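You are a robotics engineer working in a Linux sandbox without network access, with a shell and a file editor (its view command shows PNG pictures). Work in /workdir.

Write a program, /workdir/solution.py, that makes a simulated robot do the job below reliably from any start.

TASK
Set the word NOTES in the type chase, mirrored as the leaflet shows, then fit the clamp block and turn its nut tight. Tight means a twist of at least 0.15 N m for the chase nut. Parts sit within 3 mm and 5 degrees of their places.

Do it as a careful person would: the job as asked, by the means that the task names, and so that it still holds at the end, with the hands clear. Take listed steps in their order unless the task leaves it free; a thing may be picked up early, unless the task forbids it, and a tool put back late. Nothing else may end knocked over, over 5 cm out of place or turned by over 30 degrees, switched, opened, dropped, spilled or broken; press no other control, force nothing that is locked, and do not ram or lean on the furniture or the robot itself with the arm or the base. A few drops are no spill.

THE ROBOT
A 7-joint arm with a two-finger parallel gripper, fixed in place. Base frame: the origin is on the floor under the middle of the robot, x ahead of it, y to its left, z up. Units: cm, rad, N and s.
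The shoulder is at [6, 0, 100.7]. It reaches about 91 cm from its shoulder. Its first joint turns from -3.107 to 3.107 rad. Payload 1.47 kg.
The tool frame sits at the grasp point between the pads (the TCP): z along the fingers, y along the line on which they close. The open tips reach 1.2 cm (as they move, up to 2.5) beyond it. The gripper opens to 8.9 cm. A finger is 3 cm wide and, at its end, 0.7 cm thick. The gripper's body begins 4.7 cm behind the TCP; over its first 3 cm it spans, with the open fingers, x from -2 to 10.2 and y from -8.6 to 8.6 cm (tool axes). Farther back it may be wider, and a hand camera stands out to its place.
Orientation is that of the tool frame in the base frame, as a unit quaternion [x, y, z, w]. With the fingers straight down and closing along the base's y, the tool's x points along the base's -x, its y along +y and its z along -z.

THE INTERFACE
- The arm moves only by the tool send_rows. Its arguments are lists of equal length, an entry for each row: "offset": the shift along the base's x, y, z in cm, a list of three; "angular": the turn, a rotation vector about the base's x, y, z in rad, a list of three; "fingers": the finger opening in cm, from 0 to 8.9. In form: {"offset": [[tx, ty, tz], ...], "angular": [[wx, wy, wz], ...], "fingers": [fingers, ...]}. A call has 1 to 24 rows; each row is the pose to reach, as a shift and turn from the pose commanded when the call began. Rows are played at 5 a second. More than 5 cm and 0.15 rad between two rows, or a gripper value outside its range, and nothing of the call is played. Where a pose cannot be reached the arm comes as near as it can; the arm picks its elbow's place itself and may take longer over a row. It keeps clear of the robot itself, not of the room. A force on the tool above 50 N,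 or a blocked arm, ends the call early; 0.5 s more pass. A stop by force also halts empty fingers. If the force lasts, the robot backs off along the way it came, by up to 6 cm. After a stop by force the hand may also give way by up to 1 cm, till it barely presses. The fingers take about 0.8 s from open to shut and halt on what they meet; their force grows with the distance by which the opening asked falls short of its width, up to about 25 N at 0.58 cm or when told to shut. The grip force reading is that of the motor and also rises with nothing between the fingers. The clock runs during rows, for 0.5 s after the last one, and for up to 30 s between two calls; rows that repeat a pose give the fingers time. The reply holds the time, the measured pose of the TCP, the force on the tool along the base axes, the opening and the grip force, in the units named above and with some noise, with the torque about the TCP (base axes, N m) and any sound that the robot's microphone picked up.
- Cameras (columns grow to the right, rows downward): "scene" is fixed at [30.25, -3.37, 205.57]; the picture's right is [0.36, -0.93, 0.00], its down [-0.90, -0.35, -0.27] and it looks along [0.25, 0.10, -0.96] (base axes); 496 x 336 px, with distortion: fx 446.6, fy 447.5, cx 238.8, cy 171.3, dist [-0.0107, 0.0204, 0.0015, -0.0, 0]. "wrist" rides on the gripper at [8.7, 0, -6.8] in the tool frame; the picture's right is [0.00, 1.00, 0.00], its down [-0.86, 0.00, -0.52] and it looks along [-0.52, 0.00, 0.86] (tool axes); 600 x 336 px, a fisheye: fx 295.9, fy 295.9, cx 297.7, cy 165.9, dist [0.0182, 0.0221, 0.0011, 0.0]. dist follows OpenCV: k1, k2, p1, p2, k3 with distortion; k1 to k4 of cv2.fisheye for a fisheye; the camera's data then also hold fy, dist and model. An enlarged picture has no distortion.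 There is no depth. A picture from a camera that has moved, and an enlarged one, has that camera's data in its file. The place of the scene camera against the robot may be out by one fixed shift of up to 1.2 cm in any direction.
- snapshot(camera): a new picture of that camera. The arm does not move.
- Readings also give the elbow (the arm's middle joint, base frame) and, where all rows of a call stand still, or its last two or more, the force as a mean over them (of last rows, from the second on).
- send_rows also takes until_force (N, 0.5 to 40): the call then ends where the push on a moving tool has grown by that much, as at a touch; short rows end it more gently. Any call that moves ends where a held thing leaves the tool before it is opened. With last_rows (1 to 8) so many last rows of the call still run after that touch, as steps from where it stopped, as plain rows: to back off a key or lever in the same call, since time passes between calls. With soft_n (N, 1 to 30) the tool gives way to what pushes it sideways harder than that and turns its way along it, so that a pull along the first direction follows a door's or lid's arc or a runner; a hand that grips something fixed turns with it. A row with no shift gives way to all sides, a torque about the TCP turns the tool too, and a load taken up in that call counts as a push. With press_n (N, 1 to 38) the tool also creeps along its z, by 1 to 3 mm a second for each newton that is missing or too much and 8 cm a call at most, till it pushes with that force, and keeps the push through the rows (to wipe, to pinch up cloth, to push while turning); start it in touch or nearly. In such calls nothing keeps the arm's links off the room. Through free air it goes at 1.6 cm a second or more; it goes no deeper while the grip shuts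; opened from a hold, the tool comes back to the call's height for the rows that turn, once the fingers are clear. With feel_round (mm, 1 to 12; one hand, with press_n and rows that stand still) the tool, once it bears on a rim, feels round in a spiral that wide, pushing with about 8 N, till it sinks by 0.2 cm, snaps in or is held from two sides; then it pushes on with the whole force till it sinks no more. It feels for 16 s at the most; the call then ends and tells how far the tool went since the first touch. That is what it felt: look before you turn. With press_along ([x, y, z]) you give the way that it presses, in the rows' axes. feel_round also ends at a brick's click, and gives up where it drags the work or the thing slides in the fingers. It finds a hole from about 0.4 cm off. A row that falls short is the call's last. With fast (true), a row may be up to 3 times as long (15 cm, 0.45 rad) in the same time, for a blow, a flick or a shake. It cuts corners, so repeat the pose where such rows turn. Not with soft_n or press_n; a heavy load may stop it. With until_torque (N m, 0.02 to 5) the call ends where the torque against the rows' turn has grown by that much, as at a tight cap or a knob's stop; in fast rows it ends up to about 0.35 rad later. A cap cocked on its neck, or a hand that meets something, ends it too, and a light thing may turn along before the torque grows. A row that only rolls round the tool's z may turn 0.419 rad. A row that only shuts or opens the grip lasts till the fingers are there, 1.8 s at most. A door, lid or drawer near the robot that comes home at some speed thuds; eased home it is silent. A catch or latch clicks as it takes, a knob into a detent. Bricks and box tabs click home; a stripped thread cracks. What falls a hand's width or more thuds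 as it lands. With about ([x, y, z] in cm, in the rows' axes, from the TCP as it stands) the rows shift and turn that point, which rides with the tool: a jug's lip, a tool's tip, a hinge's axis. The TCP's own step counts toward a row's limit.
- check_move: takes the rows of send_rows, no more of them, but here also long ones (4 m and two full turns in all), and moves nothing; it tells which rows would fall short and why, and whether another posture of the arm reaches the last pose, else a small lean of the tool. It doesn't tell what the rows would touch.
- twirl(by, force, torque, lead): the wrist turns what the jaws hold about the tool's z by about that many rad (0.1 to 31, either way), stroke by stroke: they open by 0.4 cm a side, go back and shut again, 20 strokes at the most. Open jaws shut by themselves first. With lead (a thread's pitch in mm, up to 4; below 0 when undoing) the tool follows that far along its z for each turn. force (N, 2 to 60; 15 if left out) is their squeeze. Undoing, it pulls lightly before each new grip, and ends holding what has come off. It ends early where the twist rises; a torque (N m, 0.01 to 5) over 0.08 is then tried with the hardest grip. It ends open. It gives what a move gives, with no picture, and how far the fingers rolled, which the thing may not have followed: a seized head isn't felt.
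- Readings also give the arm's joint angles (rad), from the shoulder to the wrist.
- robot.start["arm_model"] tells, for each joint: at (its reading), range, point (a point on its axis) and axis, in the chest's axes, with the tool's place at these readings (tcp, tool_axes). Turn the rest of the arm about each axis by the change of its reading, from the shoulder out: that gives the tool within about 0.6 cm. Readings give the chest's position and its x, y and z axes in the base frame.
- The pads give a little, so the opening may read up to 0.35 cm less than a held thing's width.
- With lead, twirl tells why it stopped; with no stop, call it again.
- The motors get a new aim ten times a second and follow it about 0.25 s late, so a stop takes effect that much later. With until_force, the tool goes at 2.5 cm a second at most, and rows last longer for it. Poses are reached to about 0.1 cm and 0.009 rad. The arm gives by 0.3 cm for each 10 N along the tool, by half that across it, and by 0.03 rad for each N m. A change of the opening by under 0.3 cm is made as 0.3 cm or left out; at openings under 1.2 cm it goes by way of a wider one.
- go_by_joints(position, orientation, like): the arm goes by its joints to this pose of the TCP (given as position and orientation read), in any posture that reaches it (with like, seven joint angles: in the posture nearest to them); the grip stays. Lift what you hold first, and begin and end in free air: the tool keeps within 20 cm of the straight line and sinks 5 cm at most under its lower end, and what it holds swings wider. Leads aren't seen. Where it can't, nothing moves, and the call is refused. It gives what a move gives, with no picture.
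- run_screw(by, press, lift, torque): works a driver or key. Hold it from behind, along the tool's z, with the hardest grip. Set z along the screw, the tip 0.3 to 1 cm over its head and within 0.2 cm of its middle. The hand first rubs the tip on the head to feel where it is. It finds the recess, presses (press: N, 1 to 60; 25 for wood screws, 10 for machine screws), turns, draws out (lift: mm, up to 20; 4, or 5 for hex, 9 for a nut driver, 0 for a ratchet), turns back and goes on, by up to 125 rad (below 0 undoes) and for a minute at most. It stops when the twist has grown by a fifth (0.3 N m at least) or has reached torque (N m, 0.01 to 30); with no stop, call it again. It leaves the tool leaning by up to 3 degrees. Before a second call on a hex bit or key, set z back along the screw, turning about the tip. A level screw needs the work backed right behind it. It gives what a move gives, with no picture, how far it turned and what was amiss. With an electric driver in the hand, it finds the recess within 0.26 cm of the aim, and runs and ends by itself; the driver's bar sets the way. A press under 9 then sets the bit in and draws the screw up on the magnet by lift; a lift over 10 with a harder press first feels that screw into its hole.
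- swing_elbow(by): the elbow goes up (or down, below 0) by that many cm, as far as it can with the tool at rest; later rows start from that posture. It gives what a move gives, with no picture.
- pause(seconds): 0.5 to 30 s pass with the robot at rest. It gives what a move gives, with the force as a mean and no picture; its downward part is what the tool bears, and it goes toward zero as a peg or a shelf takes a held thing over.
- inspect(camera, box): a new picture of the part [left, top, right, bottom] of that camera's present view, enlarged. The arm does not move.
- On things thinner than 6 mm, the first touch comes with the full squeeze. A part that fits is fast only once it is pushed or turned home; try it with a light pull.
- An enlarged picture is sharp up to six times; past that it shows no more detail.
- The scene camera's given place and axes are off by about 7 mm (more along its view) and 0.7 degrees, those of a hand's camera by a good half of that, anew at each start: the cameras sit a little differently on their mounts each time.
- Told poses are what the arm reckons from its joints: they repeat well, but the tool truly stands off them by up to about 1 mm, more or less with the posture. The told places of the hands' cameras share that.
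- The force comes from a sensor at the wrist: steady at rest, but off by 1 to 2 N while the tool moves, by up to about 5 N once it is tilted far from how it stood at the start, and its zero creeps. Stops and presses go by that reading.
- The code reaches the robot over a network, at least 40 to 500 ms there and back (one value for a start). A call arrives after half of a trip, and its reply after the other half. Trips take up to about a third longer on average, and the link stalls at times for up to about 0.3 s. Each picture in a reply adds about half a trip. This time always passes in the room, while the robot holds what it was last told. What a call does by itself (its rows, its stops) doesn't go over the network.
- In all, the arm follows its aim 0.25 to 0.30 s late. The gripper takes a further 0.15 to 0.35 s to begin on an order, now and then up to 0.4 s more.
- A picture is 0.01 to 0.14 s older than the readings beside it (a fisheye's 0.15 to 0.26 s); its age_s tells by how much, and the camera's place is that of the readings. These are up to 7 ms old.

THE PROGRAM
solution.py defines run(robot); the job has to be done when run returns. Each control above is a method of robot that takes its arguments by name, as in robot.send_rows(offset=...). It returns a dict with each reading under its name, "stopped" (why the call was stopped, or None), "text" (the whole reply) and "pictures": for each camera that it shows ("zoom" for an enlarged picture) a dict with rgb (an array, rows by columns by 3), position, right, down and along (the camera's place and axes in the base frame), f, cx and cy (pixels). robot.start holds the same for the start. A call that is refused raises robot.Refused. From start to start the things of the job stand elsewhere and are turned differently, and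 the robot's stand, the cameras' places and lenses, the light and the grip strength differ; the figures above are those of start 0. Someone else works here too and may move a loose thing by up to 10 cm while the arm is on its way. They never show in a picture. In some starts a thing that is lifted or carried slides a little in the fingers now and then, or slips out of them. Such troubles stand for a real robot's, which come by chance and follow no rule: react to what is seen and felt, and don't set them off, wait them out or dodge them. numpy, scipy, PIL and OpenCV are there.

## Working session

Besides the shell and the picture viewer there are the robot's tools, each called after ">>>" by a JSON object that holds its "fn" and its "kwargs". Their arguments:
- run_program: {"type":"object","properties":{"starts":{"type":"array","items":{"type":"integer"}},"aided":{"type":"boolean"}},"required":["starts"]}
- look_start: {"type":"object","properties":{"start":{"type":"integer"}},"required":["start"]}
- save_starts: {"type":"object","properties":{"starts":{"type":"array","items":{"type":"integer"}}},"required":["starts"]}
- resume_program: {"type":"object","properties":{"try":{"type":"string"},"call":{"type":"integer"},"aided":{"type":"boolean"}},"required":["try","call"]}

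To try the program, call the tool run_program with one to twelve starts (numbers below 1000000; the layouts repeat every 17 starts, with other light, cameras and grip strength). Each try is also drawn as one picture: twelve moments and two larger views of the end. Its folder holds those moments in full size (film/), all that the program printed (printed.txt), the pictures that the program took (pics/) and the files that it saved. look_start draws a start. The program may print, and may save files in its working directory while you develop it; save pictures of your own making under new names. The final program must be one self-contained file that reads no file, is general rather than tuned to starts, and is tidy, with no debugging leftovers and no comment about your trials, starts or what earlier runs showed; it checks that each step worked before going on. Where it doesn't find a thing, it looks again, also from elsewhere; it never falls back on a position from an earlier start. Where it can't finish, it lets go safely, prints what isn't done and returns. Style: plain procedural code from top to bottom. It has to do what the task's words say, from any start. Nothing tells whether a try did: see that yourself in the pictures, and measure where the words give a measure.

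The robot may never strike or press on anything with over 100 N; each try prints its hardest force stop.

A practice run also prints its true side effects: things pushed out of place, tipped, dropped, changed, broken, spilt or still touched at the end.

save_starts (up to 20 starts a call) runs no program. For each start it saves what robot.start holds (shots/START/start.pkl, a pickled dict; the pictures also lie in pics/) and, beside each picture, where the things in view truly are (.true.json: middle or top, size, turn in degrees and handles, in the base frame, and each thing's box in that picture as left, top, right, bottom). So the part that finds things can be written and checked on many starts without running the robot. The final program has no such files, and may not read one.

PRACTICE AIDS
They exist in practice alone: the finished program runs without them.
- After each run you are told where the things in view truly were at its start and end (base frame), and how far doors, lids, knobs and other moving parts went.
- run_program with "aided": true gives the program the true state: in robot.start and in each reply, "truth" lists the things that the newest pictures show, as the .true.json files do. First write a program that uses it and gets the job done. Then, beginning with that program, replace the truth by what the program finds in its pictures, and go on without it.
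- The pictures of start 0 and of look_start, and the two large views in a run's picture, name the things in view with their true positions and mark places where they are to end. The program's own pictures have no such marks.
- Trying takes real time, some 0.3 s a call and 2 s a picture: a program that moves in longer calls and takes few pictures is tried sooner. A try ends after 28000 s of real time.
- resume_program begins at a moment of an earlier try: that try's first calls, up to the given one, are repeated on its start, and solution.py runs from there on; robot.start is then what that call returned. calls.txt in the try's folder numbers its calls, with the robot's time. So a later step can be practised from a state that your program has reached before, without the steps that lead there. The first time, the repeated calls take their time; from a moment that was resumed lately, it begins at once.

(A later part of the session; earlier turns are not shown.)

```bash
cd /workdir && sed -n 1143,1651p solution.py
```

```text
# ---------------------------------------------------------------- taking a part and putting it down

def between_pads(part, in_hand):
    """A part's pose in the hand once the pads have squared it up and centred it."""
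    if part is NUT:
        in_hand = in_hand @ flat((0, 0, 0), np.arctan2(-in_hand[1, 0], in_hand[1, 1]))
    across = max([*in_hand[:3, :3].T, *-in_hand[:3, :3].T], key=lambda axis: axis[1])
    middle = apply(in_hand, part.middle)
    return shifted(leaned(in_hand, middle, np.cross(across, (0, 1, 0))), (0, -middle[1], 0))


def best_rest(part, in_hand, tip_room):
    """How a part held like this is best put down: the turns that it then still needs, and that way to lie."""
    for turns, rest in RESTS[part]:
        hand = rest @ inv(in_hand)
        if hand[2, 2] < -0.39 and abs(hand[2, 1]) < 0.2 and apply(hand, HAND_CORNERS)[:, 2].min() > tip_room:
            return turns, rest
    return np.inf, max((rest for _, rest in RESTS[part]), key=lambda rest: -(rest @ inv(in_hand))[2, 2])


def seating_grips(job, part, pose):
    """Poses of the hand, each with the part's width, in which it can take the part straight to its seat."""
    chase = job.places[CHASE]
    if part is NUT:
        yaws = yaw_of(chase) + np.array(sorted(np.arange(-3, 3.1, 0.25), key=abs))
        hands = [hand_at(apply(pose, (0, 0, NUT_GRIP)), yaw) for yaw in yaws]
    else:
        place = (part.boxes[0][0] + 1.75, 0, TIP + (1.4 if part is BLOCK else 1.3))
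        hands = [pose @ hand_at(place, yaw) for yaw in (0, np.pi)]
        hands = [hand for hand in hands if possible(job, chase @ SEATS[part] @ inv(pose) @ hand, 2, part, 0.02)]
    return [(hand, 2 * part.boxes[0][3] + (0.28 if part is NUT else 0)) for hand in
            (within_reach(job, hand) for hand in hands) if lean_of(hand) < 0.065 and upright(pose)]


def other_grips(job, part, pose):
    """Every other way to take the part by two opposite faces, those first that help most to stand it up."""
    low, high = np.array(part.boxes[0][0::2]), np.array(part.boxes[0][1::2])
    shifts = [frame((aside, 0, depth - TIP))
              for aside, depth in product(np.arange(-2.1, 2.2, 0.3), np.arange(-0.9, 1.1, 0.15))]
    middle, floor, grips = apply(pose, part.middle), lowest(part, pose), []
    if part is NUT:
        sides = [(pose @ flat((0, 0, 0), spin), 1) for spin in np.arange(16) * np.pi / 16]
    else:
        sides = [(pose, axis) for axis in range(3)]
    for (spun, axis), sign, tilt in product(sides, (1, -1), TILTS):
        x, y, z = sign * spun[:3, axis]
        if abs(z) > (0.2 if part is NUT else 0.6):
            continue
        centred = hand_at(middle, np.arctan2(-x, y)) @ frame(turn=(-np.arcsin(z), 0, 0)) @ frame(turn=(0, tilt, 0))
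        for hand in centred @ shifts if stretch(job, centred) < ARM_REACH + 3 else ():
            pad = apply(inv(spun) @ hand, PAD)
            touched = pad[((pad > low) & (pad < high)).all(1)]
            area, tip_room = len(touched) * PAD_CELL ** 2, 0.1
            if part is NUT:  # pads that lie to one side of its middle would squeeze it out
                area, tip_room = area - abs(np.sign(touched[:, 0]).sum()) * PAD_CELL ** 2, -0.4
            if area > 0.2 and apply(hand, HAND_CORNERS)[:, 2].min() > floor + 0.25:
                cost = (20 * best_rest(part, inv(hand) @ spun, tip_room)[0] + 2 / min(area, 2) + 0.7 * abs(tilt)
                        + 3 * abs(z) + norm(touched.mean(0) - part.middle))
                grips.append((cost, hand, high[axis] - low[axis] + (0.28 if part is NUT else 0)))
    return [grip[1:] for grip in sorted(grips, key=first) if grip[0] < np.inf]


def plan_grip(job, part):
    """The pose of the hand and the opening for taking the part."""
    for find_grips in (seating_grips, other_grips):
        grips = find_grips(job, part, job.places[part])
        for (spare, margin), (hand, width) in product(((1.1, 0.15), (0.5, 0.04)), grips):
            if possible(job, hand, width + spare, margin=margin):
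                return hand, width + spare
    raise Stuck("there is no room to take the " + part.name)


def look_closely(job, part):
    """Checks that the part is where it was seen, and fixes its pose."""
    pose, others = job.places[part], [(other, was) for other, was in things(job, part) if other is not TRAY]
    middle = apply(pose, part.middle)
    picture = take_picture(job, around(part, pose, 1.4))
    if part in TYPES.values() and upright(pose):
        guesses = [guess for rival in loose(job, TYPES.values()) for guess in turned(rival, pose, middle, 4)]
    else:
        guesses = [(part, leaned(pose, middle, yaw * UP)) for yaw in (0, -0.04, 0.04, -0.08, 0.08)]
    share, found, seen = best_fit(guesses, picture, 0.8, 0.07, others)
    if part is NUT:
        flipped = seen @ leaned(np.eye(4), NUT.middle, (np.pi, 0, 0))
        seen = slide([(BORE, seen), (BORE, flipped)], picture, 0.04, 0.04)[0][1]
        _, share, seen = judge(NUT, seen, [picture], others)
    if found is not part or share < 0.68:
        return False
    level = job.table + TRAY_FLOOR * (abs(apply(inv(job.places[TRAY]), middle)[:2]) < (10.5, 7)).all()
    if gap(seen, at_level(picture, part, seen, level))[0] < 0.35:
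        seen = at_level(picture, part, seen, level)
    if part in TWO_WAY_TYPES:
        seen = min(seen, seen @ flat((0, 0, 0), np.pi), key=lambda way: gap(way, job.last_turned)[1])
    job.places[part] = job.last_turned = seen
    return True


def look_in_hand(job, picture=None):
    """Sees how the part lies between the fingers. Tells whether that could be made out."""
    part = job.held
    if picture is None:
        picture = take_picture(job, around(part, job.hand @ job.in_hand, 1.4))
    hand, expected = picture.hand, picture.hand @ job.in_hand
    along_part = abs(job.in_hand[:3, :3].T)
    slack = np.r_[along_part @ (0.1, 0.1, 0.002), along_part @ (0.05, 0.001, 0.05)]
    fits, pads = [(0.0, *fit(part, expected, picture, slack))], apply(hand, (0, 0, TIP - 0.4))
    for turns in ((-0.05, 0, 0.05), np.arange(-0.6, 0.61, 0.05)):
        guesses = [(part, leaned(expected, pads, turn * hand[:3, 1])) for turn in turns]
        for _, guess in slide(guesses, picture, 1.2, 0.06, axes=hand[:3, :3].T[::2])[:3]:
            share, pose = fit(part, guess, picture, (0.2, 0.2, 0.2, 0.06, 0.06, 0.06))
            distance, angle = gap(pose, expected)
            fits.append((0.04 + 0.1 * min(distance + 3 * angle, 2), share, pose))
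    _, share, pose = max(fits, key=lambda found: found[1] - found[0])
    if share > 0.6:
        job.in_hand = inv(hand) @ pose
        picture.held = [(part, pose)]
    return share > 0.6


def pick_up(job, part):
    """Checks the part's place from close by and lifts it. Tells whether it is in the hand."""
    planned, opening = plan_grip(job, part)
    job.opening = opening + 1
    hovers = [within_reach(job, shifted(planned, height * UP)) for height in (2.6, 4, 6)]
    if not travel(job, next((hover for hover in hovers if possible(job, hover, job.opening, margin=0.6)), hovers[-1])):
        return False
    if not look_closely(job, part):
        print("The", part.name, "is not where it was seen.")
        lose(job, part)
        return False
    hand, opening = plan_grip(job, part)
    job.opening = opening
    if gap(planned, hand)[1] > 0.3 and not travel(job, within_reach(job, shifted(hand, 2.6 * UP))):
        return False
    move(job, within_reach(job, shifted(hand, (job.aim[2, 3] - hand[2, 3]) * UP)))
    if not move(job, hand, 0.4, until_force=4):
        if not job.reply["stopped"]:
            job.out_of_reach.append(hand)
        elif gap(job.hand, hand)[0] < 0.35:
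            rise(job, 0.15)
    if gap(job.hand, hand)[0] < 0.5:
        set_fingers(job, 0)
    if not (job.opening == 0 and job.width > 0.9):
        print("The fingers did not get the", part.name + ".")
        set_fingers(job, opening)
        rise(job, 4)
        lose(job, part)
        return False
    job.held, job.in_hand = part, between_pads(part, inv(job.hand) @ job.places.pop(part))
    job.sure.pop(part)
    rise(job, 2.5)
    return True


def let_go(job):
    job.held = None
    set_fingers(job, job.width + 1.0)


def free_spots(job):
    """Places on the bare table with room round them and in easy reach, best first."""
    places = job.ground[::8, ::8].reshape(-1, 3) * (1, 1, 0) + job.table * UP
    clearance = np.min([norm((places - pose[:3, 3])[:, :2], axis=1) - part.radius for part, pose in things(job)], 0)
    off_reach = (abs(norm(places[:, :2] - job.shoulder[:2], axis=1) - 50) - 6).clip(0)
    way = norm(places[:, :2] - job.hand[:2, 3], axis=1)
    merit = clearance.clip(max=13) + table_margin(job, places).clip(max=12) - 0.5 * off_reach - 0.15 * way
    fit_for_use = (clearance > 4) & (table_margin(job, places) > 4)
    return places[fit_for_use][np.argsort(-merit[fit_for_use])]


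def places_to_put(job, part):
    """Poses on the bare table, as upright as this grip allows; first those that leave room for the next grip."""
    rest = best_rest(part, job.in_hand, -0.7 if part is NUT else -0.3)[1]
    axis = (rest @ inv(job.in_hand))[:3, 1] if abs(rest[2, 2]) > 0.95 else np.cross(rest[:3, 2], UP)
    poses = [flat(spot, bearing(job, spot) - np.arctan2(axis[1], axis[0]) + flip) @ rest
             for spot, flip in product(free_spots(job), (0, np.pi))]
    if poses and not upright(rest):
        grips = [(inv(poses[0]) @ hand, width + 1.1) for hand, width in other_grips(job, part, poses[0])[:6]]
        poses[:200] = sorted(poses[:200], key=lambda pose: (
            not any(possible(job, pose @ grip, opening, margin=0.15) for grip, opening in grips)))
    return poses


def put_down(job):
    """Puts the part on the bare table, to take it anew from there."""
    part, tried = job.held, []
    for pose in places_to_put(job, part):
        hand = pose @ inv(job.in_hand)
        if len(tried) == 3 or any(gap(pose, other)[0] < 8 for other in tried):
            continue
        if possible(job, shifted(hand, 2 * UP), job.width + 1, margin=1):
            tried.append(pose)
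            if travel(job, shifted(hand, 1.0 * UP)):
                move(job, shifted(hand, -0.8 * UP), 0.15, until_force=3)
            if job.reply["stopped"] and gap(job.hand, hand)[0] < 1.5:
                note_place(job, part, pose, 1)
                job.last_turned = pose
                let_go(job)
                rise(job, 2.5)
                return
    raise Stuck("there is no free place for the " + part.name)


# ---------------------------------------------------------------- putting it into the chase

def nut_heading(job):
    """The hand's heading along the chase that leaves the last joint more room to turn."""
    chase = job.places[CHASE]
    return min(yaw_of(chase) + np.array([0, np.pi]), key=lambda yaw: (
        abs(last_joint(job, hand_at(chase[:3, 3], yaw))) + 0.8 * (1 - np.cos(yaw - yaw_of(chase)))))


def seat_pose(job, x, y, z):
    """The pose of the hand that holds the part this far from its seat."""
    seat = job.places[CHASE] @ SEATS[job.held] @ frame((x, y, z))
    hand = seat @ inv(job.in_hand)
    return leaned(hand, seat[:3, 3], (nut_heading(job) - yaw_of(hand)) * UP) if job.held is NUT else hand


def can_seat(job):
    """Whether the part lies in the hand so that it can be let go at its seat, or just short of it."""
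    hand = seat_pose(job, 0.1, 0, 0.2)
    return hand[2, 2] < -0.985 and possible(job, hand, job.width, margin=0.02)


def from_seat(job):
    """Where the part in the hand is, along the chase's axes and from its seat."""
    return (inv(job.places[CHASE] @ SEATS[job.held]) @ job.hand @ job.in_hand)[:3, 3]


def chase_in_picture(job, picture):
    """Checks that the chase is where it was, and trims its pose to this view."""
    chase = job.places[CHASE]
    others = [(part, pose) for part, pose in things(job, CHASE) if part is not TRAY] + picture.held
    slid = slide([(CHASE, chase)], picture, 0.6, 0.06, others)[0][1]
    share, seen = max((fit(CHASE, start, picture, (0.05, 0.1, 0.003, 0, 0, 0.005), others) for start in (chase, slid)),
                      key=first)
    if share > 0.55:
        job.places[CHASE] = seen
    return share > 0.55


def hover_over_seat(job, lead):
    """Brings the part over its seat and sees it and the chase in one picture. Tells whether all is fit to go on."""
    for _ in range(3):
        seat = job.places[CHASE] @ SEATS[job.held]
        if not travel(job, seat_pose(job, lead, 0, carry_height(job) - seat[2, 3])):
            return False
        picture = take_picture(job, apply(seat, corners((-4.5, 4, -3.2, 3.2, -1, 5.5))))
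        if not look_in_hand(job, picture):
            return False
        if chase_in_picture(job, picture):
            return can_seat(job)
        print("The chase is not where it was seen.")
        lose(job, CHASE)
        measure_chase(job)
    return False


def push_home(job):
    """Slides the part along the chase until it meets the closed end or the type before it."""
    rise(job, 0.06)
    for _ in range(3):
        move(job, shifted(job.aim, -(from_seat(job)[0] + 0.45) * job.places[CHASE][:3, 0]), 0.06, until_force=2.5)
        if from_seat(job)[0] < 0.12:
            break


def feel_for_word(job):
    """Brings the block's face against the last type, which tells how the block lies in the hand along the chase."""
    touched = not move(job, shifted(job.aim, -1.4 * job.places[CHASE][:3, 0]), 0.06, until_force=2.5)
    error = from_seat(job)[0]
    if touched and abs(error) < 0.4:
        job.in_hand = job.in_hand @ frame((-error, 0, 0))


def insert(job):
    """Lowers the part onto its seat, trying round it where it does not go in. Tells whether it got there."""
    part = job.held
    if part in TYPES.values():
        lead, mouth, deep_enough = 0.3, CHANNEL_TOP, 0.5
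        offsets = [(0.3, y) for y in (0, -0.1, 0.1, -0.2, 0.2)] + [(0.9, y) for y in (0, -0.12, 0.12)]
    else:
        lead, mouth, deep_enough = (0.0, STUD_TOP, 0.3) if part is NUT else (0.85, STUD_TOP, 0.7)
        offsets = np.array(sorted(product(0.11 * np.arange(-2, 3), repeat=2), key=norm)[:21])
    if not hover_over_seat(job, lead):
        return False
    start, above = from_seat(job)[2], mouth + 0.55 - SEATS[part][2, 3]
    if not move(job, seat_pose(job, lead, 0, above), 0.3, until_force=4):
        above = from_seat(job)[2] + 0.3
        rise(job, 0.3)
    job.aim = job.hand  # the rows that follow then make up for what the arm falls short
    if part is BLOCK:
        feel_for_word(job)
        offsets += (BLOCK_PLAY, 0)
    for x, y in np.add(offsets, (0, -RUN_OUT)):
        move(job, seat_pose(job, x, y, above), 0.3)
        move(job, seat_pose(job, x, y, -0.6), 0.12, until_force=4)
        if from_seat(job)[2] < deep_enough:
            if part is not NUT:
                push_home(job)
            return True
        rise(job, above - from_seat(job)[2])
    rise(job, start - above)
    return False


def off_seat(part, offset):
    """Whether a part that lies off its seat by this much is out of place."""
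    turn = 0 if part is NUT else abs(wrap(yaw_of(offset) * 2) / 2 if part in TWO_WAY_TYPES else yaw_of(offset))
    return norm(offset[:2, 3]) > 0.25 or abs(offset[2, 3]) > 0.45 or turn > 0.06 or not upright(offset)


def seen_at_seat(job, part, seat, picture):
    """The part's pose if the picture shows it at this seat of the chase, else None."""
    others = [(other, pose) for other, pose in things(job, part) if other is not TRAY]
    pose = slide([(part, job.places[CHASE] @ seat)], picture, 0.5, 0.06, others)[0][1]
    share, pose = fit(part, pose, picture, (0.2, 0.2, 0.02, 0, 0, 0 if part is NUT else 0.05), others)
    return pose if share > 0.55 and not off_seat(part, inv(job.places[CHASE] @ seat) @ pose) else None


def look_again(job, part):
    """Looks for a part that does not show at its seat, first there and from all sides."""
    place = apply(job.places[CHASE] @ SEATS[part], part.middle)
    lose(job, part)
    examine(job, part, place)
    if part not in job.sure:
        job.hints[part] = [place]


def leave_at_seat(job):
    """Lets go of the part and checks that it has stayed at its seat."""
    part, job.last_turned = job.held, job.places[CHASE]
    let_go(job)
    rise(job, 3.0)
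    picture = take_picture(job, around(part, job.places[CHASE] @ SEATS[part], 2.5))
    chase_in_picture(job, picture)
    pose = seen_at_seat(job, part, SEATS[part], picture)
    if pose is None:
        look_again(job, part)
    else:
        note_place(job, part, pose, 1)


def set_part(job, part):
    """Gets one part to its seat, wherever and however it lies."""
    job.last_turned = job.places[TRAY]
    for _ in range(24):
        try:
            if CHASE not in job.sure:
                measure_chase(job)
            search(job, part)
            if not off_seat(part, inv(job.places[CHASE] @ SEATS[part]) @ job.places[part]):
                job.seated[part] = inv(job.places[CHASE]) @ job.places.pop(part)
                return
            if not pick_up(job, part):
                continue
            if not (look_in_hand(job) and can_seat(job)):
                put_down(job)
            elif insert(job):
                leave_at_seat(job)
            else:
                print("The", part.name, "did not go in; it is taken anew.")
                put_down(job)
                measure_chase(job)
        except Slipped:
            print("The", part.name, "has slipped out of the fingers.")
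            set_fingers(job, 3)
            lose(job, part)
    raise Stuck("the " + part.name + " would not go in")


def misplaced(job):
    """The parts that have been set but that a new look at the chase does not show at their seats."""
    measure_chase(job)
    chase = job.places[CHASE]
    pictures = side_views(job, around(CHASE, chase, 1.0), yaw_of(chase) + np.array([0, 3.1, 0.8, -0.8]), 2)
    return [part for part, seat in job.seated.items()
            if all(seen_at_seat(job, part, seat, picture) is None for picture in pictures)]


def set_word(job):
    """Sets the types from the closed end of the chase on, and sets anew any that a look at the row finds amiss."""
    for _ in range(3):
        for part in SEATS:
            if part in TYPES.values() and part not in job.seated:
                set_part(job, part)
        amiss = misplaced(job)
        if not amiss:
            return
        for part in amiss:
            del job.seated[part]
            look_again(job, part)
    raise Stuck("the types do not stay in their places")


# ---------------------------------------------------------------- the nut

def on_nut(nut, roll, further=0.0):
    """The pose of the hand round the nut, rolled clockwise and as far down as the nut has been turned."""
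    return nut.top @ frame((0, 0, NUT_PITCH * min((nut.turned + further) / (2 * np.pi), 7)), (0, 0, roll))


def free_roll(job, nut, sign):
    """How far the hand can roll this way round the nut."""
    rolls = sign * np.arange(0, 1.6, 0.04)
    blocked = [not possible(job, shifted(on_nut(nut, roll), -0.6 * UP), 3.0, NUT, 0.05) for roll in rolls[1:]]
    return rolls[(blocked + [True]).index(True)]


def roll_back(job, nut):
    """Opens the fingers and rolls back by a whole number of the nut's eight flats."""
    back = nut.roll - (nut.roll - nut.first) // (np.pi / 4) * (np.pi / 4)
    set_fingers(job, 3.0)
    play(job, [on_nut(nut, roll) for roll in np.linspace(nut.roll, back, 9)[1:]] + [on_nut(nut, back)] * 2)
    nut.roll = back


def roll_on(job, nut, roll, **feel):
    """Turns the nut on until the hand has this roll. Tells whether it got there."""
    rolls = np.linspace(nut.roll, roll, int((roll - nut.roll) / 0.2) + 2)[1:]
    arrived = play(job, [on_nut(nut, roll, roll - nut.roll) for roll in rolls], **feel)
    reached = wrap(yaw_of(nut.top) - yaw_of(job.aim))
    nut.roll, nut.turned = reached, nut.turned + reached - nut.roll
    return arrived


def grip_nut(job):
    set_fingers(job, 0)
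    if job.width < 2:
        raise Stuck("the nut has come off the stud")


def tighten(job, nut):
    """Turns on in short rolls until the twist is ample or pries the fingers open. Gives the greatest twist."""
    roll_back(job, nut)
    at_rest, twist = job.reply["moment"][2], 0.0
    grip_nut(job)
    across_flats = job.width
    while twist < TWIST_ENOUGH and job.width < across_flats + 0.09 and nut.roll + 0.19 < nut.last:
        if not roll_on(job, nut, nut.roll + 0.19):
            break
        twist, across_flats = max(twist, job.reply["moment"][2] - at_rest), min(across_flats, job.width)
    return twist


def turn_nut_tight(job):
    """Runs the nut down in strokes and tightens it. Gives the twist that it took."""
    stud = job.places[CHASE] @ flat((*job.seated[NUT][:2, 3], SEATS[NUT][2, 3]), 0)
    nut = SimpleNamespace(top=hand_at(apply(stud, (0, 0, NUT_GRIP)), nut_heading(job)), roll=0.0, turned=0.0)
    nut.first, nut.last = free_roll(job, nut, -1), free_roll(job, nut, 1)
    job.opening, twist, tightenings = 3.4, 0.0, 0
    if not (travel(job, shifted(nut.top, 3 * UP)) and move(job, nut.top, 0.4, until_force=4)):
        raise Stuck("the fingers cannot get round the nut")
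    while nut.turned < 10 * 2 * np.pi and twist < TIGHT + 0.04 and tightenings < 4:
        roll_back(job, nut)
        grip_nut(job)
        if not roll_on(job, nut, nut.last, until_torque=0.1):
            twist, tightenings = max(twist, tighten(job, nut)), tightenings + 1
    let_go(job)
    rise(job, 4)
    job.seated[NUT] = frame((STUD_X, 0, SEATS[BLOCK][2, 3] + TONGUE_TOP))
    return twist


# ---------------------------------------------------------------- the job

def stand_clear(job):
    """Puts down what is still in the hand and lifts the hand away from the work."""
    try:
        if job.held:
            put_down(job)
    except (Stuck, Slipped, job.robot.Refused):
        move(job, shifted(job.aim, (job.table - job.aim[2, 3]) * UP), 0.5, until_force=3)
    if job.opening == 0:
        let_go(job)
    rise(job, max(job.table + 20 - job.aim[2, 3], 0))


def begin(robot):
    job = SimpleNamespace(robot=robot, opening=8.9, held=None, in_hand=None, places={}, sure={}, hints={}, seated={},
                          lens=as_picture(robot.start["pictures"]["wrist"]), correction=np.eye(4), lookouts=0,
                          shoulder=np.add(robot.start["chest position"], robot.start["arm_model"]["point"][1]),
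                          leaflet=None, paper=False, wood=False, out_of_reach=[])
    note(job, robot.start)
    job.aim = job.hand
    job.table = job.shoulder[2] - 25
    eye, along = (np.array(robot.start["pictures"]["scene"][key]) for key in ("position", "along"))
    job.middle = (eye + along * (job.table - eye[2]) / along[2])[:2]
    return job


def run(robot):
    job, twist = begin(robot), 0.0
    try:
        look_around(job)
        set_word(job)
        set_part(job, BLOCK)
        set_part(job, NUT)
        twist = turn_nut_tight(job)
        for part in misplaced(job):
            del job.seated[part]
    except (Stuck, Slipped, robot.Refused) as trouble:
        print("Stopped:", trouble)
    stand_clear(job)
    left = [f"the {part.name} is not in its place" for part in SEATS if part not in job.seated]
    if twist < TIGHT:
        left.append("the nut is not tight")
    print("Not done: " + "; ".join(left) if left else f"{WORD} is set and clamped; the nut took {twist:.2f} N m.")
```

>>> {"fn": "run_program", "kwargs": {"starts": [102,103,104,105,106,107,108,109,110]}}

```text
start 102: the program ran to its end; ended at 608 s after 305 calls; force stops 0; side effects: none; picture: runs/035_start102/film.png
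truly, at the start (base frame, cm): letter s type middle [73.6, 22.7, 75.7], turned -77.0 degrees; letter e type middle [64.5, 33.5, 75.7], turned -77.0 degrees; letter t type middle [71.4, 32.5, 75.7], turned -77.0 degrees; letter o type middle [66.6, 23.7, 75.7], turned -77.0 degrees; letter n type middle [67.7, 18.9, 75.7], turned -77.0 degrees; clamp block middle [75.7, -20.6, 75.5], turned 28.0 degrees; chase nut middle [68.0, -15.9, 74.7], turned 85.0 degrees; type chase middle [65.8, -2.0, 75.8], turned -90.0 degrees
truly, at the end (base frame, cm): letter s type middle [65.8, 4.9, 77.6], turned -90.0 degrees; letter e type middle [65.7, 3.6, 77.6], turned -90.0 degrees; letter t type middle [65.8, 2.1, 77.6], turned -90.0 degrees; letter o type middle [65.7, 0.4, 77.6], turned -90.0 degrees; letter n type middle [65.8, -1.4, 77.6], turned -90.0 degrees; clamp block middle [65.7, -5.3, 76.5], turned -89.0 degrees; chase nut middle [65.7, -6.9, 76.5], turned 55.0 degrees; type chase middle [65.8, -2.0, 75.8], turned -90.0 degrees; leaflet middle [93.2, 0.1, 87.3], turned -91.0 degrees; type tray middle [69.3, 26.9, 74.5], turned -77.0 degrees; letter h type middle [72.5, 27.6, 75.7], turned -77.0 degrees; letter m type middle [65.5, 28.6, 75.7], turned -77.0 degrees
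The type O has slipped out of the fingers.
NOTES is set and clamped; the nut took 0.29 N m.

start 103: the program ran to its end; ended at 513 s after 270 calls; force stops 0; side effects: none; picture: runs/035_start103/film.png
truly, at the start (base frame, cm): letter s type middle [70.1, 22.4, 75.7], turned -101.0 degrees; letter e type middle [65.9, 35.9, 75.7], turned -101.0 degrees; letter t type middle [72.0, 32.2, 75.7], turned -101.0 degrees; letter o type middle [64.0, 26.1, 75.7], turned -101.0 degrees; letter n type middle [63.1, 21.2, 75.7], turned -101.0 degrees; clamp block middle [73.8, -6.0, 75.5], turned -44.0 degrees; chase nut middle [64.2, -13.2, 74.7], turned -137.0 degrees; type chase middle [65.8, 3.0, 75.8], turned -90.0 degrees; letter m type middle [65.0, 31.0, 75.7], turned -101.0 degrees; type tray middle [67.8, 27.9, 74.5], turned -101.0 degrees; letter h type middle [71.0, 27.3, 75.7], turned -101.0 degrees
truly, at the end (base frame, cm): letter s type middle [65.8, 9.9, 77.6], turned -90.0 degrees; letter e type middle [65.8, 8.6, 77.6], turned -90.0 degrees; letter t type middle [65.8, 7.1, 77.6], turned -90.0 degrees; letter o type middle [65.8, 5.4, 77.6], turned -90.0 degrees; letter n type middle [65.8, 3.6, 77.6], turned -90.0 degrees; clamp block middle [65.9, -0.4, 76.5], turned -89.0 degrees; chase nut middle [65.8, -1.9, 76.5], turned -150.0 degrees; type chase middle [65.8, 3.0, 75.8], turned -90.0 degrees; leaflet middle [91.9, -4.7, 87.3], turned -89.0 degrees; letter h type middle [71.0, 27.3, 75.7], turned -101.0 degrees; type tray middle [67.8, 27.9, 74.5], turned -101.0 degrees; letter m type middle [65.0, 31.0, 75.7], turned -101.0 degrees
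NOTES is set and clamped; the nut took 0.30 N m.

start 104: the program ran to its end; ended at 671 s after 336 calls; force stops 0; side effects: none; picture: runs/035_start104/film.png
truly, at the start (base frame, cm): letter s type middle [50.2, 19.0, 75.7], turned -60.0 degrees; letter e type middle [38.3, 26.6, 75.7], turned -60.0 degrees; letter t type middle [45.3, 27.7, 75.7], turned -60.0 degrees; letter o type middle [43.3, 17.9, 75.7], turned -60.0 degrees; letter n type middle [45.7, 13.6, 75.7], turned -60.0 degrees; clamp block middle [46.0, -21.1, 75.5], turned -24.0 degrees; chase nut middle [59.8, -9.8, 74.7], turned 74.0 degrees; letter m type middle [40.8, 22.2, 75.7], turned -60.0 degrees; type tray middle [44.9, 21.7, 74.5], turned -60.0 degrees; letter h type middle [47.8, 23.3, 75.7], turned -60.0 degrees
truly, at the end (base frame, cm): letter s type middle [50.8, 4.9, 77.6], turned -90.0 degrees; letter e type middle [50.8, 3.6, 77.6], turned -90.0 degrees; letter t type middle [50.8, 2.1, 77.6], turned -91.0 degrees; letter o type middle [50.7, 0.4, 77.6], turned -91.0 degrees; letter n type middle [50.7, -1.4, 77.6], turned -91.0 degrees; clamp block middle [50.7, -5.3, 76.5], turned -91.0 degrees; chase nut middle [50.7, -6.9, 76.5], turned 55.0 degrees; type chase middle [50.7, -2.0, 75.8], turned -90.0 degrees; leaflet middle [76.8, -0.7, 87.3], turned -89.0 degrees; type tray middle [44.9, 21.7, 74.5], turned -60.0 degrees; letter h type middle [47.8, 23.3, 75.7], turned -60.0 degrees
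NOTES is set and clamped; the nut took 0.28 N m.

start 105: the program ran to its end; ended at 664 s after 289 calls; force stops 0; side effects: none; picture: runs/035_start105/film.png
truly, at the start (base frame, cm): letter s type middle [63.2, 24.8, 75.7], turned -104.0 degrees; letter e type middle [59.9, 38.6, 75.7], turned -104.0 degrees; letter t type middle [65.7, 34.5, 75.7], turned -104.0 degrees; letter o type middle [57.4, 28.9, 75.7], turned -104.0 degrees; letter n type middle [56.2, 24.0, 75.7], turned -104.0 degrees; clamp block middle [64.2, -8.8, 75.5], turned -149.0 degrees; chase nut middle [78.4, 11.7, 74.7], turned 31.0 degrees; type chase middle [70.8, 8.0, 75.8], turned -90.0 degrees; letter h type middle [64.4, 29.7, 75.7], turned -104.0 degrees
truly, at the end (base frame, cm): letter s type middle [70.8, 14.8, 77.6], turned -90.0 degrees; letter e type middle [70.8, 13.5, 77.6], turned -90.0 degrees; letter t type middle [70.8, 12.0, 77.6], turned -90.0 degrees; letter o type middle [70.7, 10.3, 77.6], turned -90.0 degrees; letter n type middle [70.7, 8.6, 77.6], turned -90.0 degrees; clamp block middle [70.7, 4.6, 76.5], turned -90.0 degrees; chase nut middle [70.7, 3.0, 76.5], turned 53.0 degrees; type chase middle [70.8, 8.0, 75.8], turned -90.0 degrees; leaflet middle [95.6, 5.7, 87.3], turned -91.0 degrees; letter h type middle [64.4, 29.7, 75.7], turned -104.0 degrees; type tray middle [61.2, 30.5, 74.5], turned -104.0 degrees; letter m type middle [58.7, 33.7, 75.7], turned -104.0 degrees
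NOTES is set and clamped; the nut took 0.33 N m.

start 106: the program ran to its end; ended at 717 s after 323 calls; force stops 0; side effects: none; picture: runs/035_start106/film.png
truly, at the start (base frame, cm): letter s type middle [76.5, 10.1, 75.7], turned -74.0 degrees; letter e type middle [66.7, 20.3, 75.7], turned -74.0 degrees; letter t type middle [73.7, 19.7, 75.7], turned -74.0 degrees; letter o type middle [69.5, 10.7, 75.7], turned -74.0 degrees; letter n type middle [70.8, 5.9, 75.7], turned -74.0 degrees; clamp block middle [56.0, 3.5, 75.5], turned -122.0 degrees; chase nut middle [58.0, -13.3, 74.7], turned 170.0 degrees; letter m type middle [68.1, 15.5, 75.7], turned -74.0 degrees; type tray middle [71.9, 14.0, 74.5], turned -74.0 degrees; type chase middle [70.8, -12.0, 75.8], turned -90.0 degrees; letter h type middle [75.1, 14.9, 75.7], turned -74.0 degrees
truly, at the end (base frame, cm): letter s type middle [70.8, -5.1, 77.6], turned -90.0 degrees; letter e type middle [70.8, -6.5, 77.6], turned -90.0 degrees; letter t type middle [70.7, -7.9, 77.6], turned -90.0 degrees; letter o type middle [70.7, -9.6, 77.6], turned -90.0 degrees; letter n type middle [70.7, -11.4, 77.6], turned -90.0 degrees; clamp block middle [70.8, -15.4, 76.5], turned -90.0 degrees; chase nut middle [70.7, -17.0, 76.5], turned 156.0 degrees; type chase middle [70.8, -12.0, 75.8], turned -90.0 degrees; leaflet middle [87.5, -22.7, 87.3], turned -92.0 degrees; type tray middle [71.9, 14.0, 74.5], turned -74.0 degrees; letter h type middle [75.1, 14.9, 75.7], turned -74.0 degrees; letter m type middle [68.1, 15.5, 75.7], turned -74.0 degrees
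The fingers did not get the type N.
NOTES is set and clamped; the nut took 0.27 N m.

start 107: the program ran to its end; ended at 536 s after 276 calls; force stops 0; side effects: none; picture: runs/035_start107/film.png
truly, at the start (base frame, cm): letter s type middle [59.3, 17.0, 75.7], turned -59.0 degrees; letter e type middle [47.2, 24.3, 75.7], turned -59.0 degrees; letter t type middle [54.2, 25.5, 75.7], turned -59.0 degrees; letter o type middle [52.4, 15.7, 75.7], turned -59.0 degrees; letter n type middle [54.9, 11.4, 75.7], turned -59.0 degrees; clamp block middle [62.1, -28.2, 75.5], turned -139.0 degrees; chase nut middle [49.9, -10.0, 74.7], turned 16.0 degrees; letter m type middle [49.8, 20.0, 75.7], turned -59.0 degrees; type tray middle [53.9, 19.5, 74.5], turned -59.0 degrees; letter h type middle [56.7, 21.2, 75.7], turned -59.0 degrees; type chase middle [60.8, -7.0, 75.8], turned -90.0 degrees
truly, at the end (base frame, cm): letter s type middle [60.8, -0.1, 77.6], turned -90.0 degrees; letter e type middle [60.8, -1.4, 77.6], turned -90.0 degrees; letter t type middle [60.8, -2.9, 77.6], turned -90.0 degrees; letter o type middle [60.8, -4.6, 77.6], turned -90.0 degrees; letter n type middle [60.8, -6.4, 77.6], turned -90.0 degrees; clamp block middle [60.7, -10.4, 76.5], turned -90.0 degrees; chase nut middle [60.8, -11.9, 76.5], turned 15.0 degrees; type chase middle [60.8, -7.0, 75.8], turned -90.0 degrees; leaflet middle [83.2, -0.9, 87.3], turned -76.0 degrees; type tray middle [53.9, 19.5, 74.5], turned -59.0 degrees; letter h type middle [56.7, 21.2, 75.7], turned -59.0 degrees; letter m type middle [49.8, 20.0, 75.7], turned -59.0 degrees
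NOTES is set and clamped; the nut took 0.26 N m.

start 108: the program ran to its end; ended at 602 s after 303 calls; force stops 0; side effects: none; picture: runs/035_start108/film.png
truly, at the start (base frame, cm): letter s type middle [62.7, 16.3, 75.7], turned -87.0 degrees; letter e type middle [55.3, 28.4, 75.7], turned -87.0 degrees; letter t type middle [62.1, 26.3, 75.7], turned -87.0 degrees; letter o type middle [55.9, 18.4, 75.7], turned -87.0 degrees; letter n type middle [56.2, 13.4, 75.7], turned -87.0 degrees; clamp block middle [70.1, -2.9, 75.5], turned -124.0 degrees; chase nut middle [45.1, -10.3, 74.7], turned -43.0 degrees; letter m type middle [55.6, 23.4, 75.7], turned -87.0 degrees; type tray middle [59.1, 21.1, 74.5], turned -87.0 degrees; letter h type middle [62.4, 21.3, 75.7], turned -87.0 degrees; type chase middle [60.8, -2.0, 75.8], turned -90.0 degrees
truly, at the end (base frame, cm): letter s type middle [60.8, 4.8, 77.6], turned -90.0 degrees; letter e type middle [60.8, 3.5, 77.6], turned -90.0 degrees; letter t type middle [60.8, 2.0, 77.6], turned -90.0 degrees; letter o type middle [60.8, 0.3, 77.6], turned -90.0 degrees; letter n type middle [60.8, -1.4, 77.6], turned -90.0 degrees; clamp block middle [60.8, -5.4, 76.5], turned -91.0 degrees; chase nut middle [60.7, -7.0, 76.5], turned -54.0 degrees; type chase middle [60.8, -2.0, 75.8], turned -90.0 degrees; leaflet middle [86.0, -3.3, 87.3], turned -89.0 degrees; letter h type middle [62.4, 21.3, 75.7], turned -87.0 degrees; type tray middle [59.1, 21.1, 74.5], turned -87.0 degrees; letter m type middle [55.6, 23.4, 75.7], turned -87.0 degrees
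NOTES is set and clamped; the nut took 0.25 N m.

start 109: the program ran to its end; ended at 703 s after 342 calls; force stops 0; side effects: none; picture: runs/035_start109/film.png
truly, at the start (base frame, cm): letter s type middle [54.4, 12.0, 75.7], turned -94.0 degrees; letter e type middle [48.6, 24.9, 75.7], turned -94.0 degrees; letter t type middle [55.1, 22.0, 75.7], turned -94.0 degrees; letter o type middle [48.0, 14.9, 75.7], turned -94.0 degrees; letter n type middle [47.6, 9.9, 75.7], turned -94.0 degrees; clamp block middle [57.3, -34.2, 75.5], turned 90.0 degrees; chase nut middle [71.4, -4.8, 74.7], turned -156.0 degrees; type chase middle [60.8, -7.0, 75.8], turned -90.0 degrees
truly, at the end (base frame, cm): letter s type middle [60.8, -0.1, 77.6], turned -90.0 degrees; letter e type middle [60.8, -1.4, 77.6], turned -90.0 degrees; letter t type middle [60.8, -2.9, 77.6], turned -90.0 degrees; letter o type middle [60.7, -4.6, 77.6], turned -90.0 degrees; letter n type middle [60.8, -6.4, 77.6], turned -90.0 degrees; clamp block middle [60.7, -10.4, 76.5], turned -90.0 degrees; chase nut middle [60.7, -11.9, 76.5], turned -166.0 degrees; type chase middle [60.8, -7.0, 75.8], turned -90.0 degrees; leaflet middle [86.0, -3.7, 87.3], turned -91.0 degrees; letter h type middle [54.7, 17.0, 75.7], turned -94.0 degrees; type tray middle [51.4, 17.2, 74.5], turned -94.0 degrees; letter m type middle [48.3, 19.9, 75.7], turned -94.0 degrees
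The type N is not where it was seen.
The clamp block has slipped out of the fingers.
NOTES is set and clamped; the nut took 0.22 N m.

start 110: the program ran to its end; ended at 531 s after 280 calls; force stops 0; side effects: none; picture: runs/035_start110/film.png
truly, at the start (base frame, cm): letter s type middle [76.1, 12.4, 75.7], turned -96.0 degrees; letter e type middle [70.8, 25.5, 75.7], turned -96.0 degrees; letter t type middle [77.1, 22.4, 75.7], turned -96.0 degrees; letter o type middle [69.8, 15.6, 75.7], turned -96.0 degrees; letter n type middle [69.3, 10.6, 75.7], turned -96.0 degrees; clamp block middle [72.2, -30.9, 75.5], turned -46.0 degrees; chase nut middle [54.2, -14.4, 74.7], turned -84.0 degrees; letter m type middle [70.3, 20.5, 75.7], turned -96.0 degrees
truly, at the end (base frame, cm): letter s type middle [70.8, -0.1, 77.6], turned -90.0 degrees; letter e type middle [70.8, -1.4, 77.6], turned -90.0 degrees; letter t type middle [70.8, -2.9, 77.6], turned -90.0 degrees; letter o type middle [70.8, -4.6, 77.6], turned -90.0 degrees; letter n type middle [70.8, -6.4, 77.6], turned -90.0 degrees; clamp block middle [70.7, -10.3, 76.5], turned -89.0 degrees; chase nut middle [70.7, -11.9, 76.5], turned -93.0 degrees; type chase middle [70.8, -7.0, 75.8], turned -90.0 degrees; leaflet middle [96.5, -3.7, 87.3], turned -93.0 degrees; letter h type middle [76.6, 17.4, 75.7], turned -96.0 degrees; type tray middle [73.3, 17.7, 74.5], turned -96.0 degrees; letter m type middle [70.3, 20.5, 75.7], turned -96.0 degrees
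NOTES is set and clamped; the nut took 0.24 N m.
```

View /workdir/runs/035_start109/film.png

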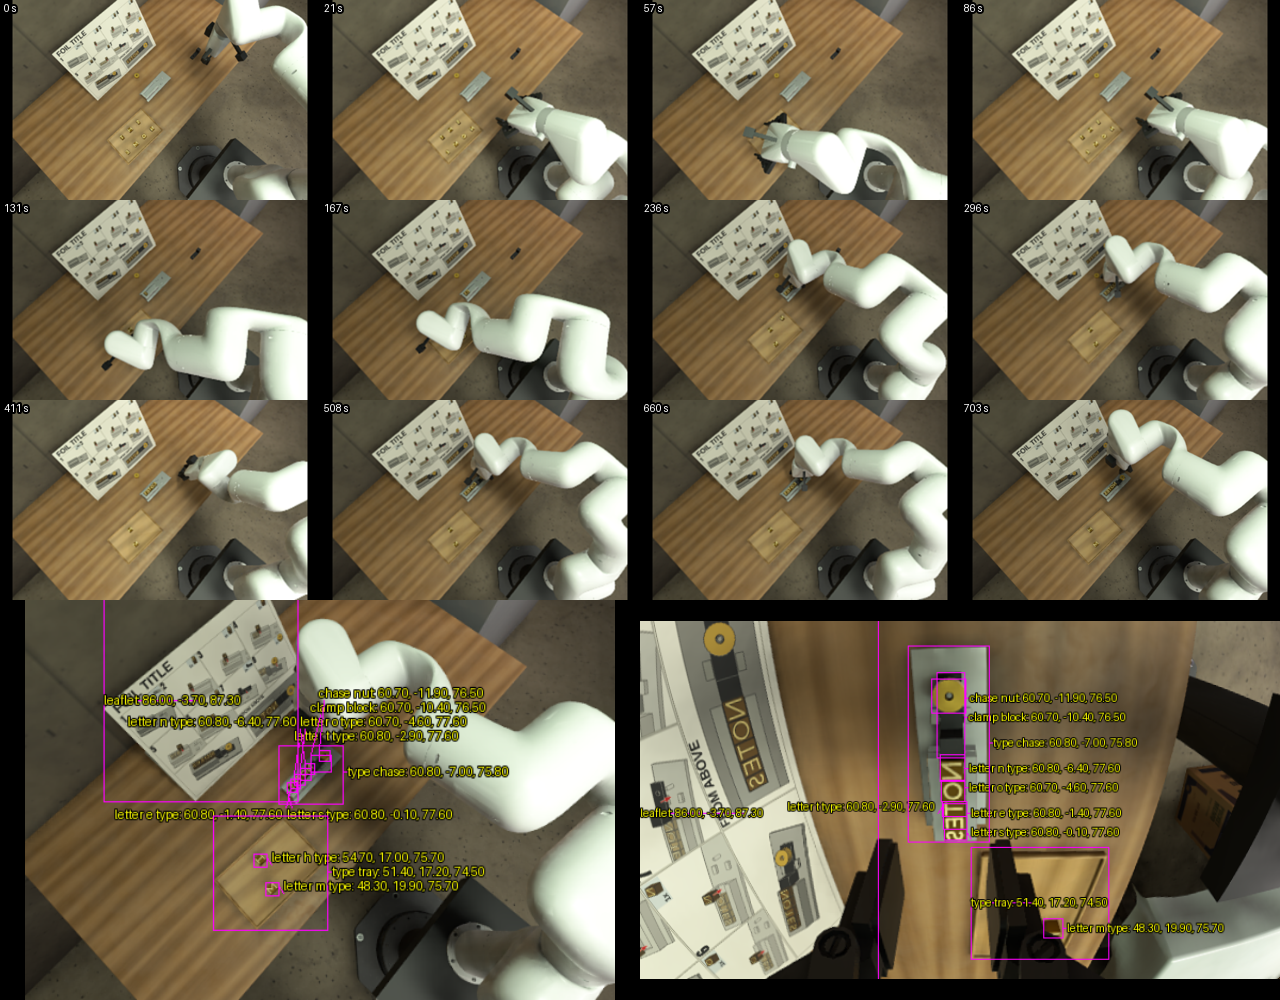

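```bash
cd /workdir && md5sum solution.py && wc -l solution.py && grep -n "open(\|pickle\|imwrite\|savez\|truth" solution.py; ls runs | tail -12; ls runs/035_start109 runs/035_start109/film
```

```text
23703d79df9d6f988d0c10c6eabae51b  solution.py
1651 solution.py
034_start14
034_start2
034_start8
035_start102
035_start103
035_start104
035_start105
035_start106
035_start107
035_start108
035_start109
035_start110
runs/035_start109:
calls.txt
film
film.png
pics
printed.txt
solution.py

runs/035_start109/film:
00_0s.png
01_21s.png
02_57s.png
03_86s.png
04_131s.png
05_167s.png
06_236s.png
07_296s.png
08_411s.png
09_508s.png
10_660s.png
11_703s.png
```

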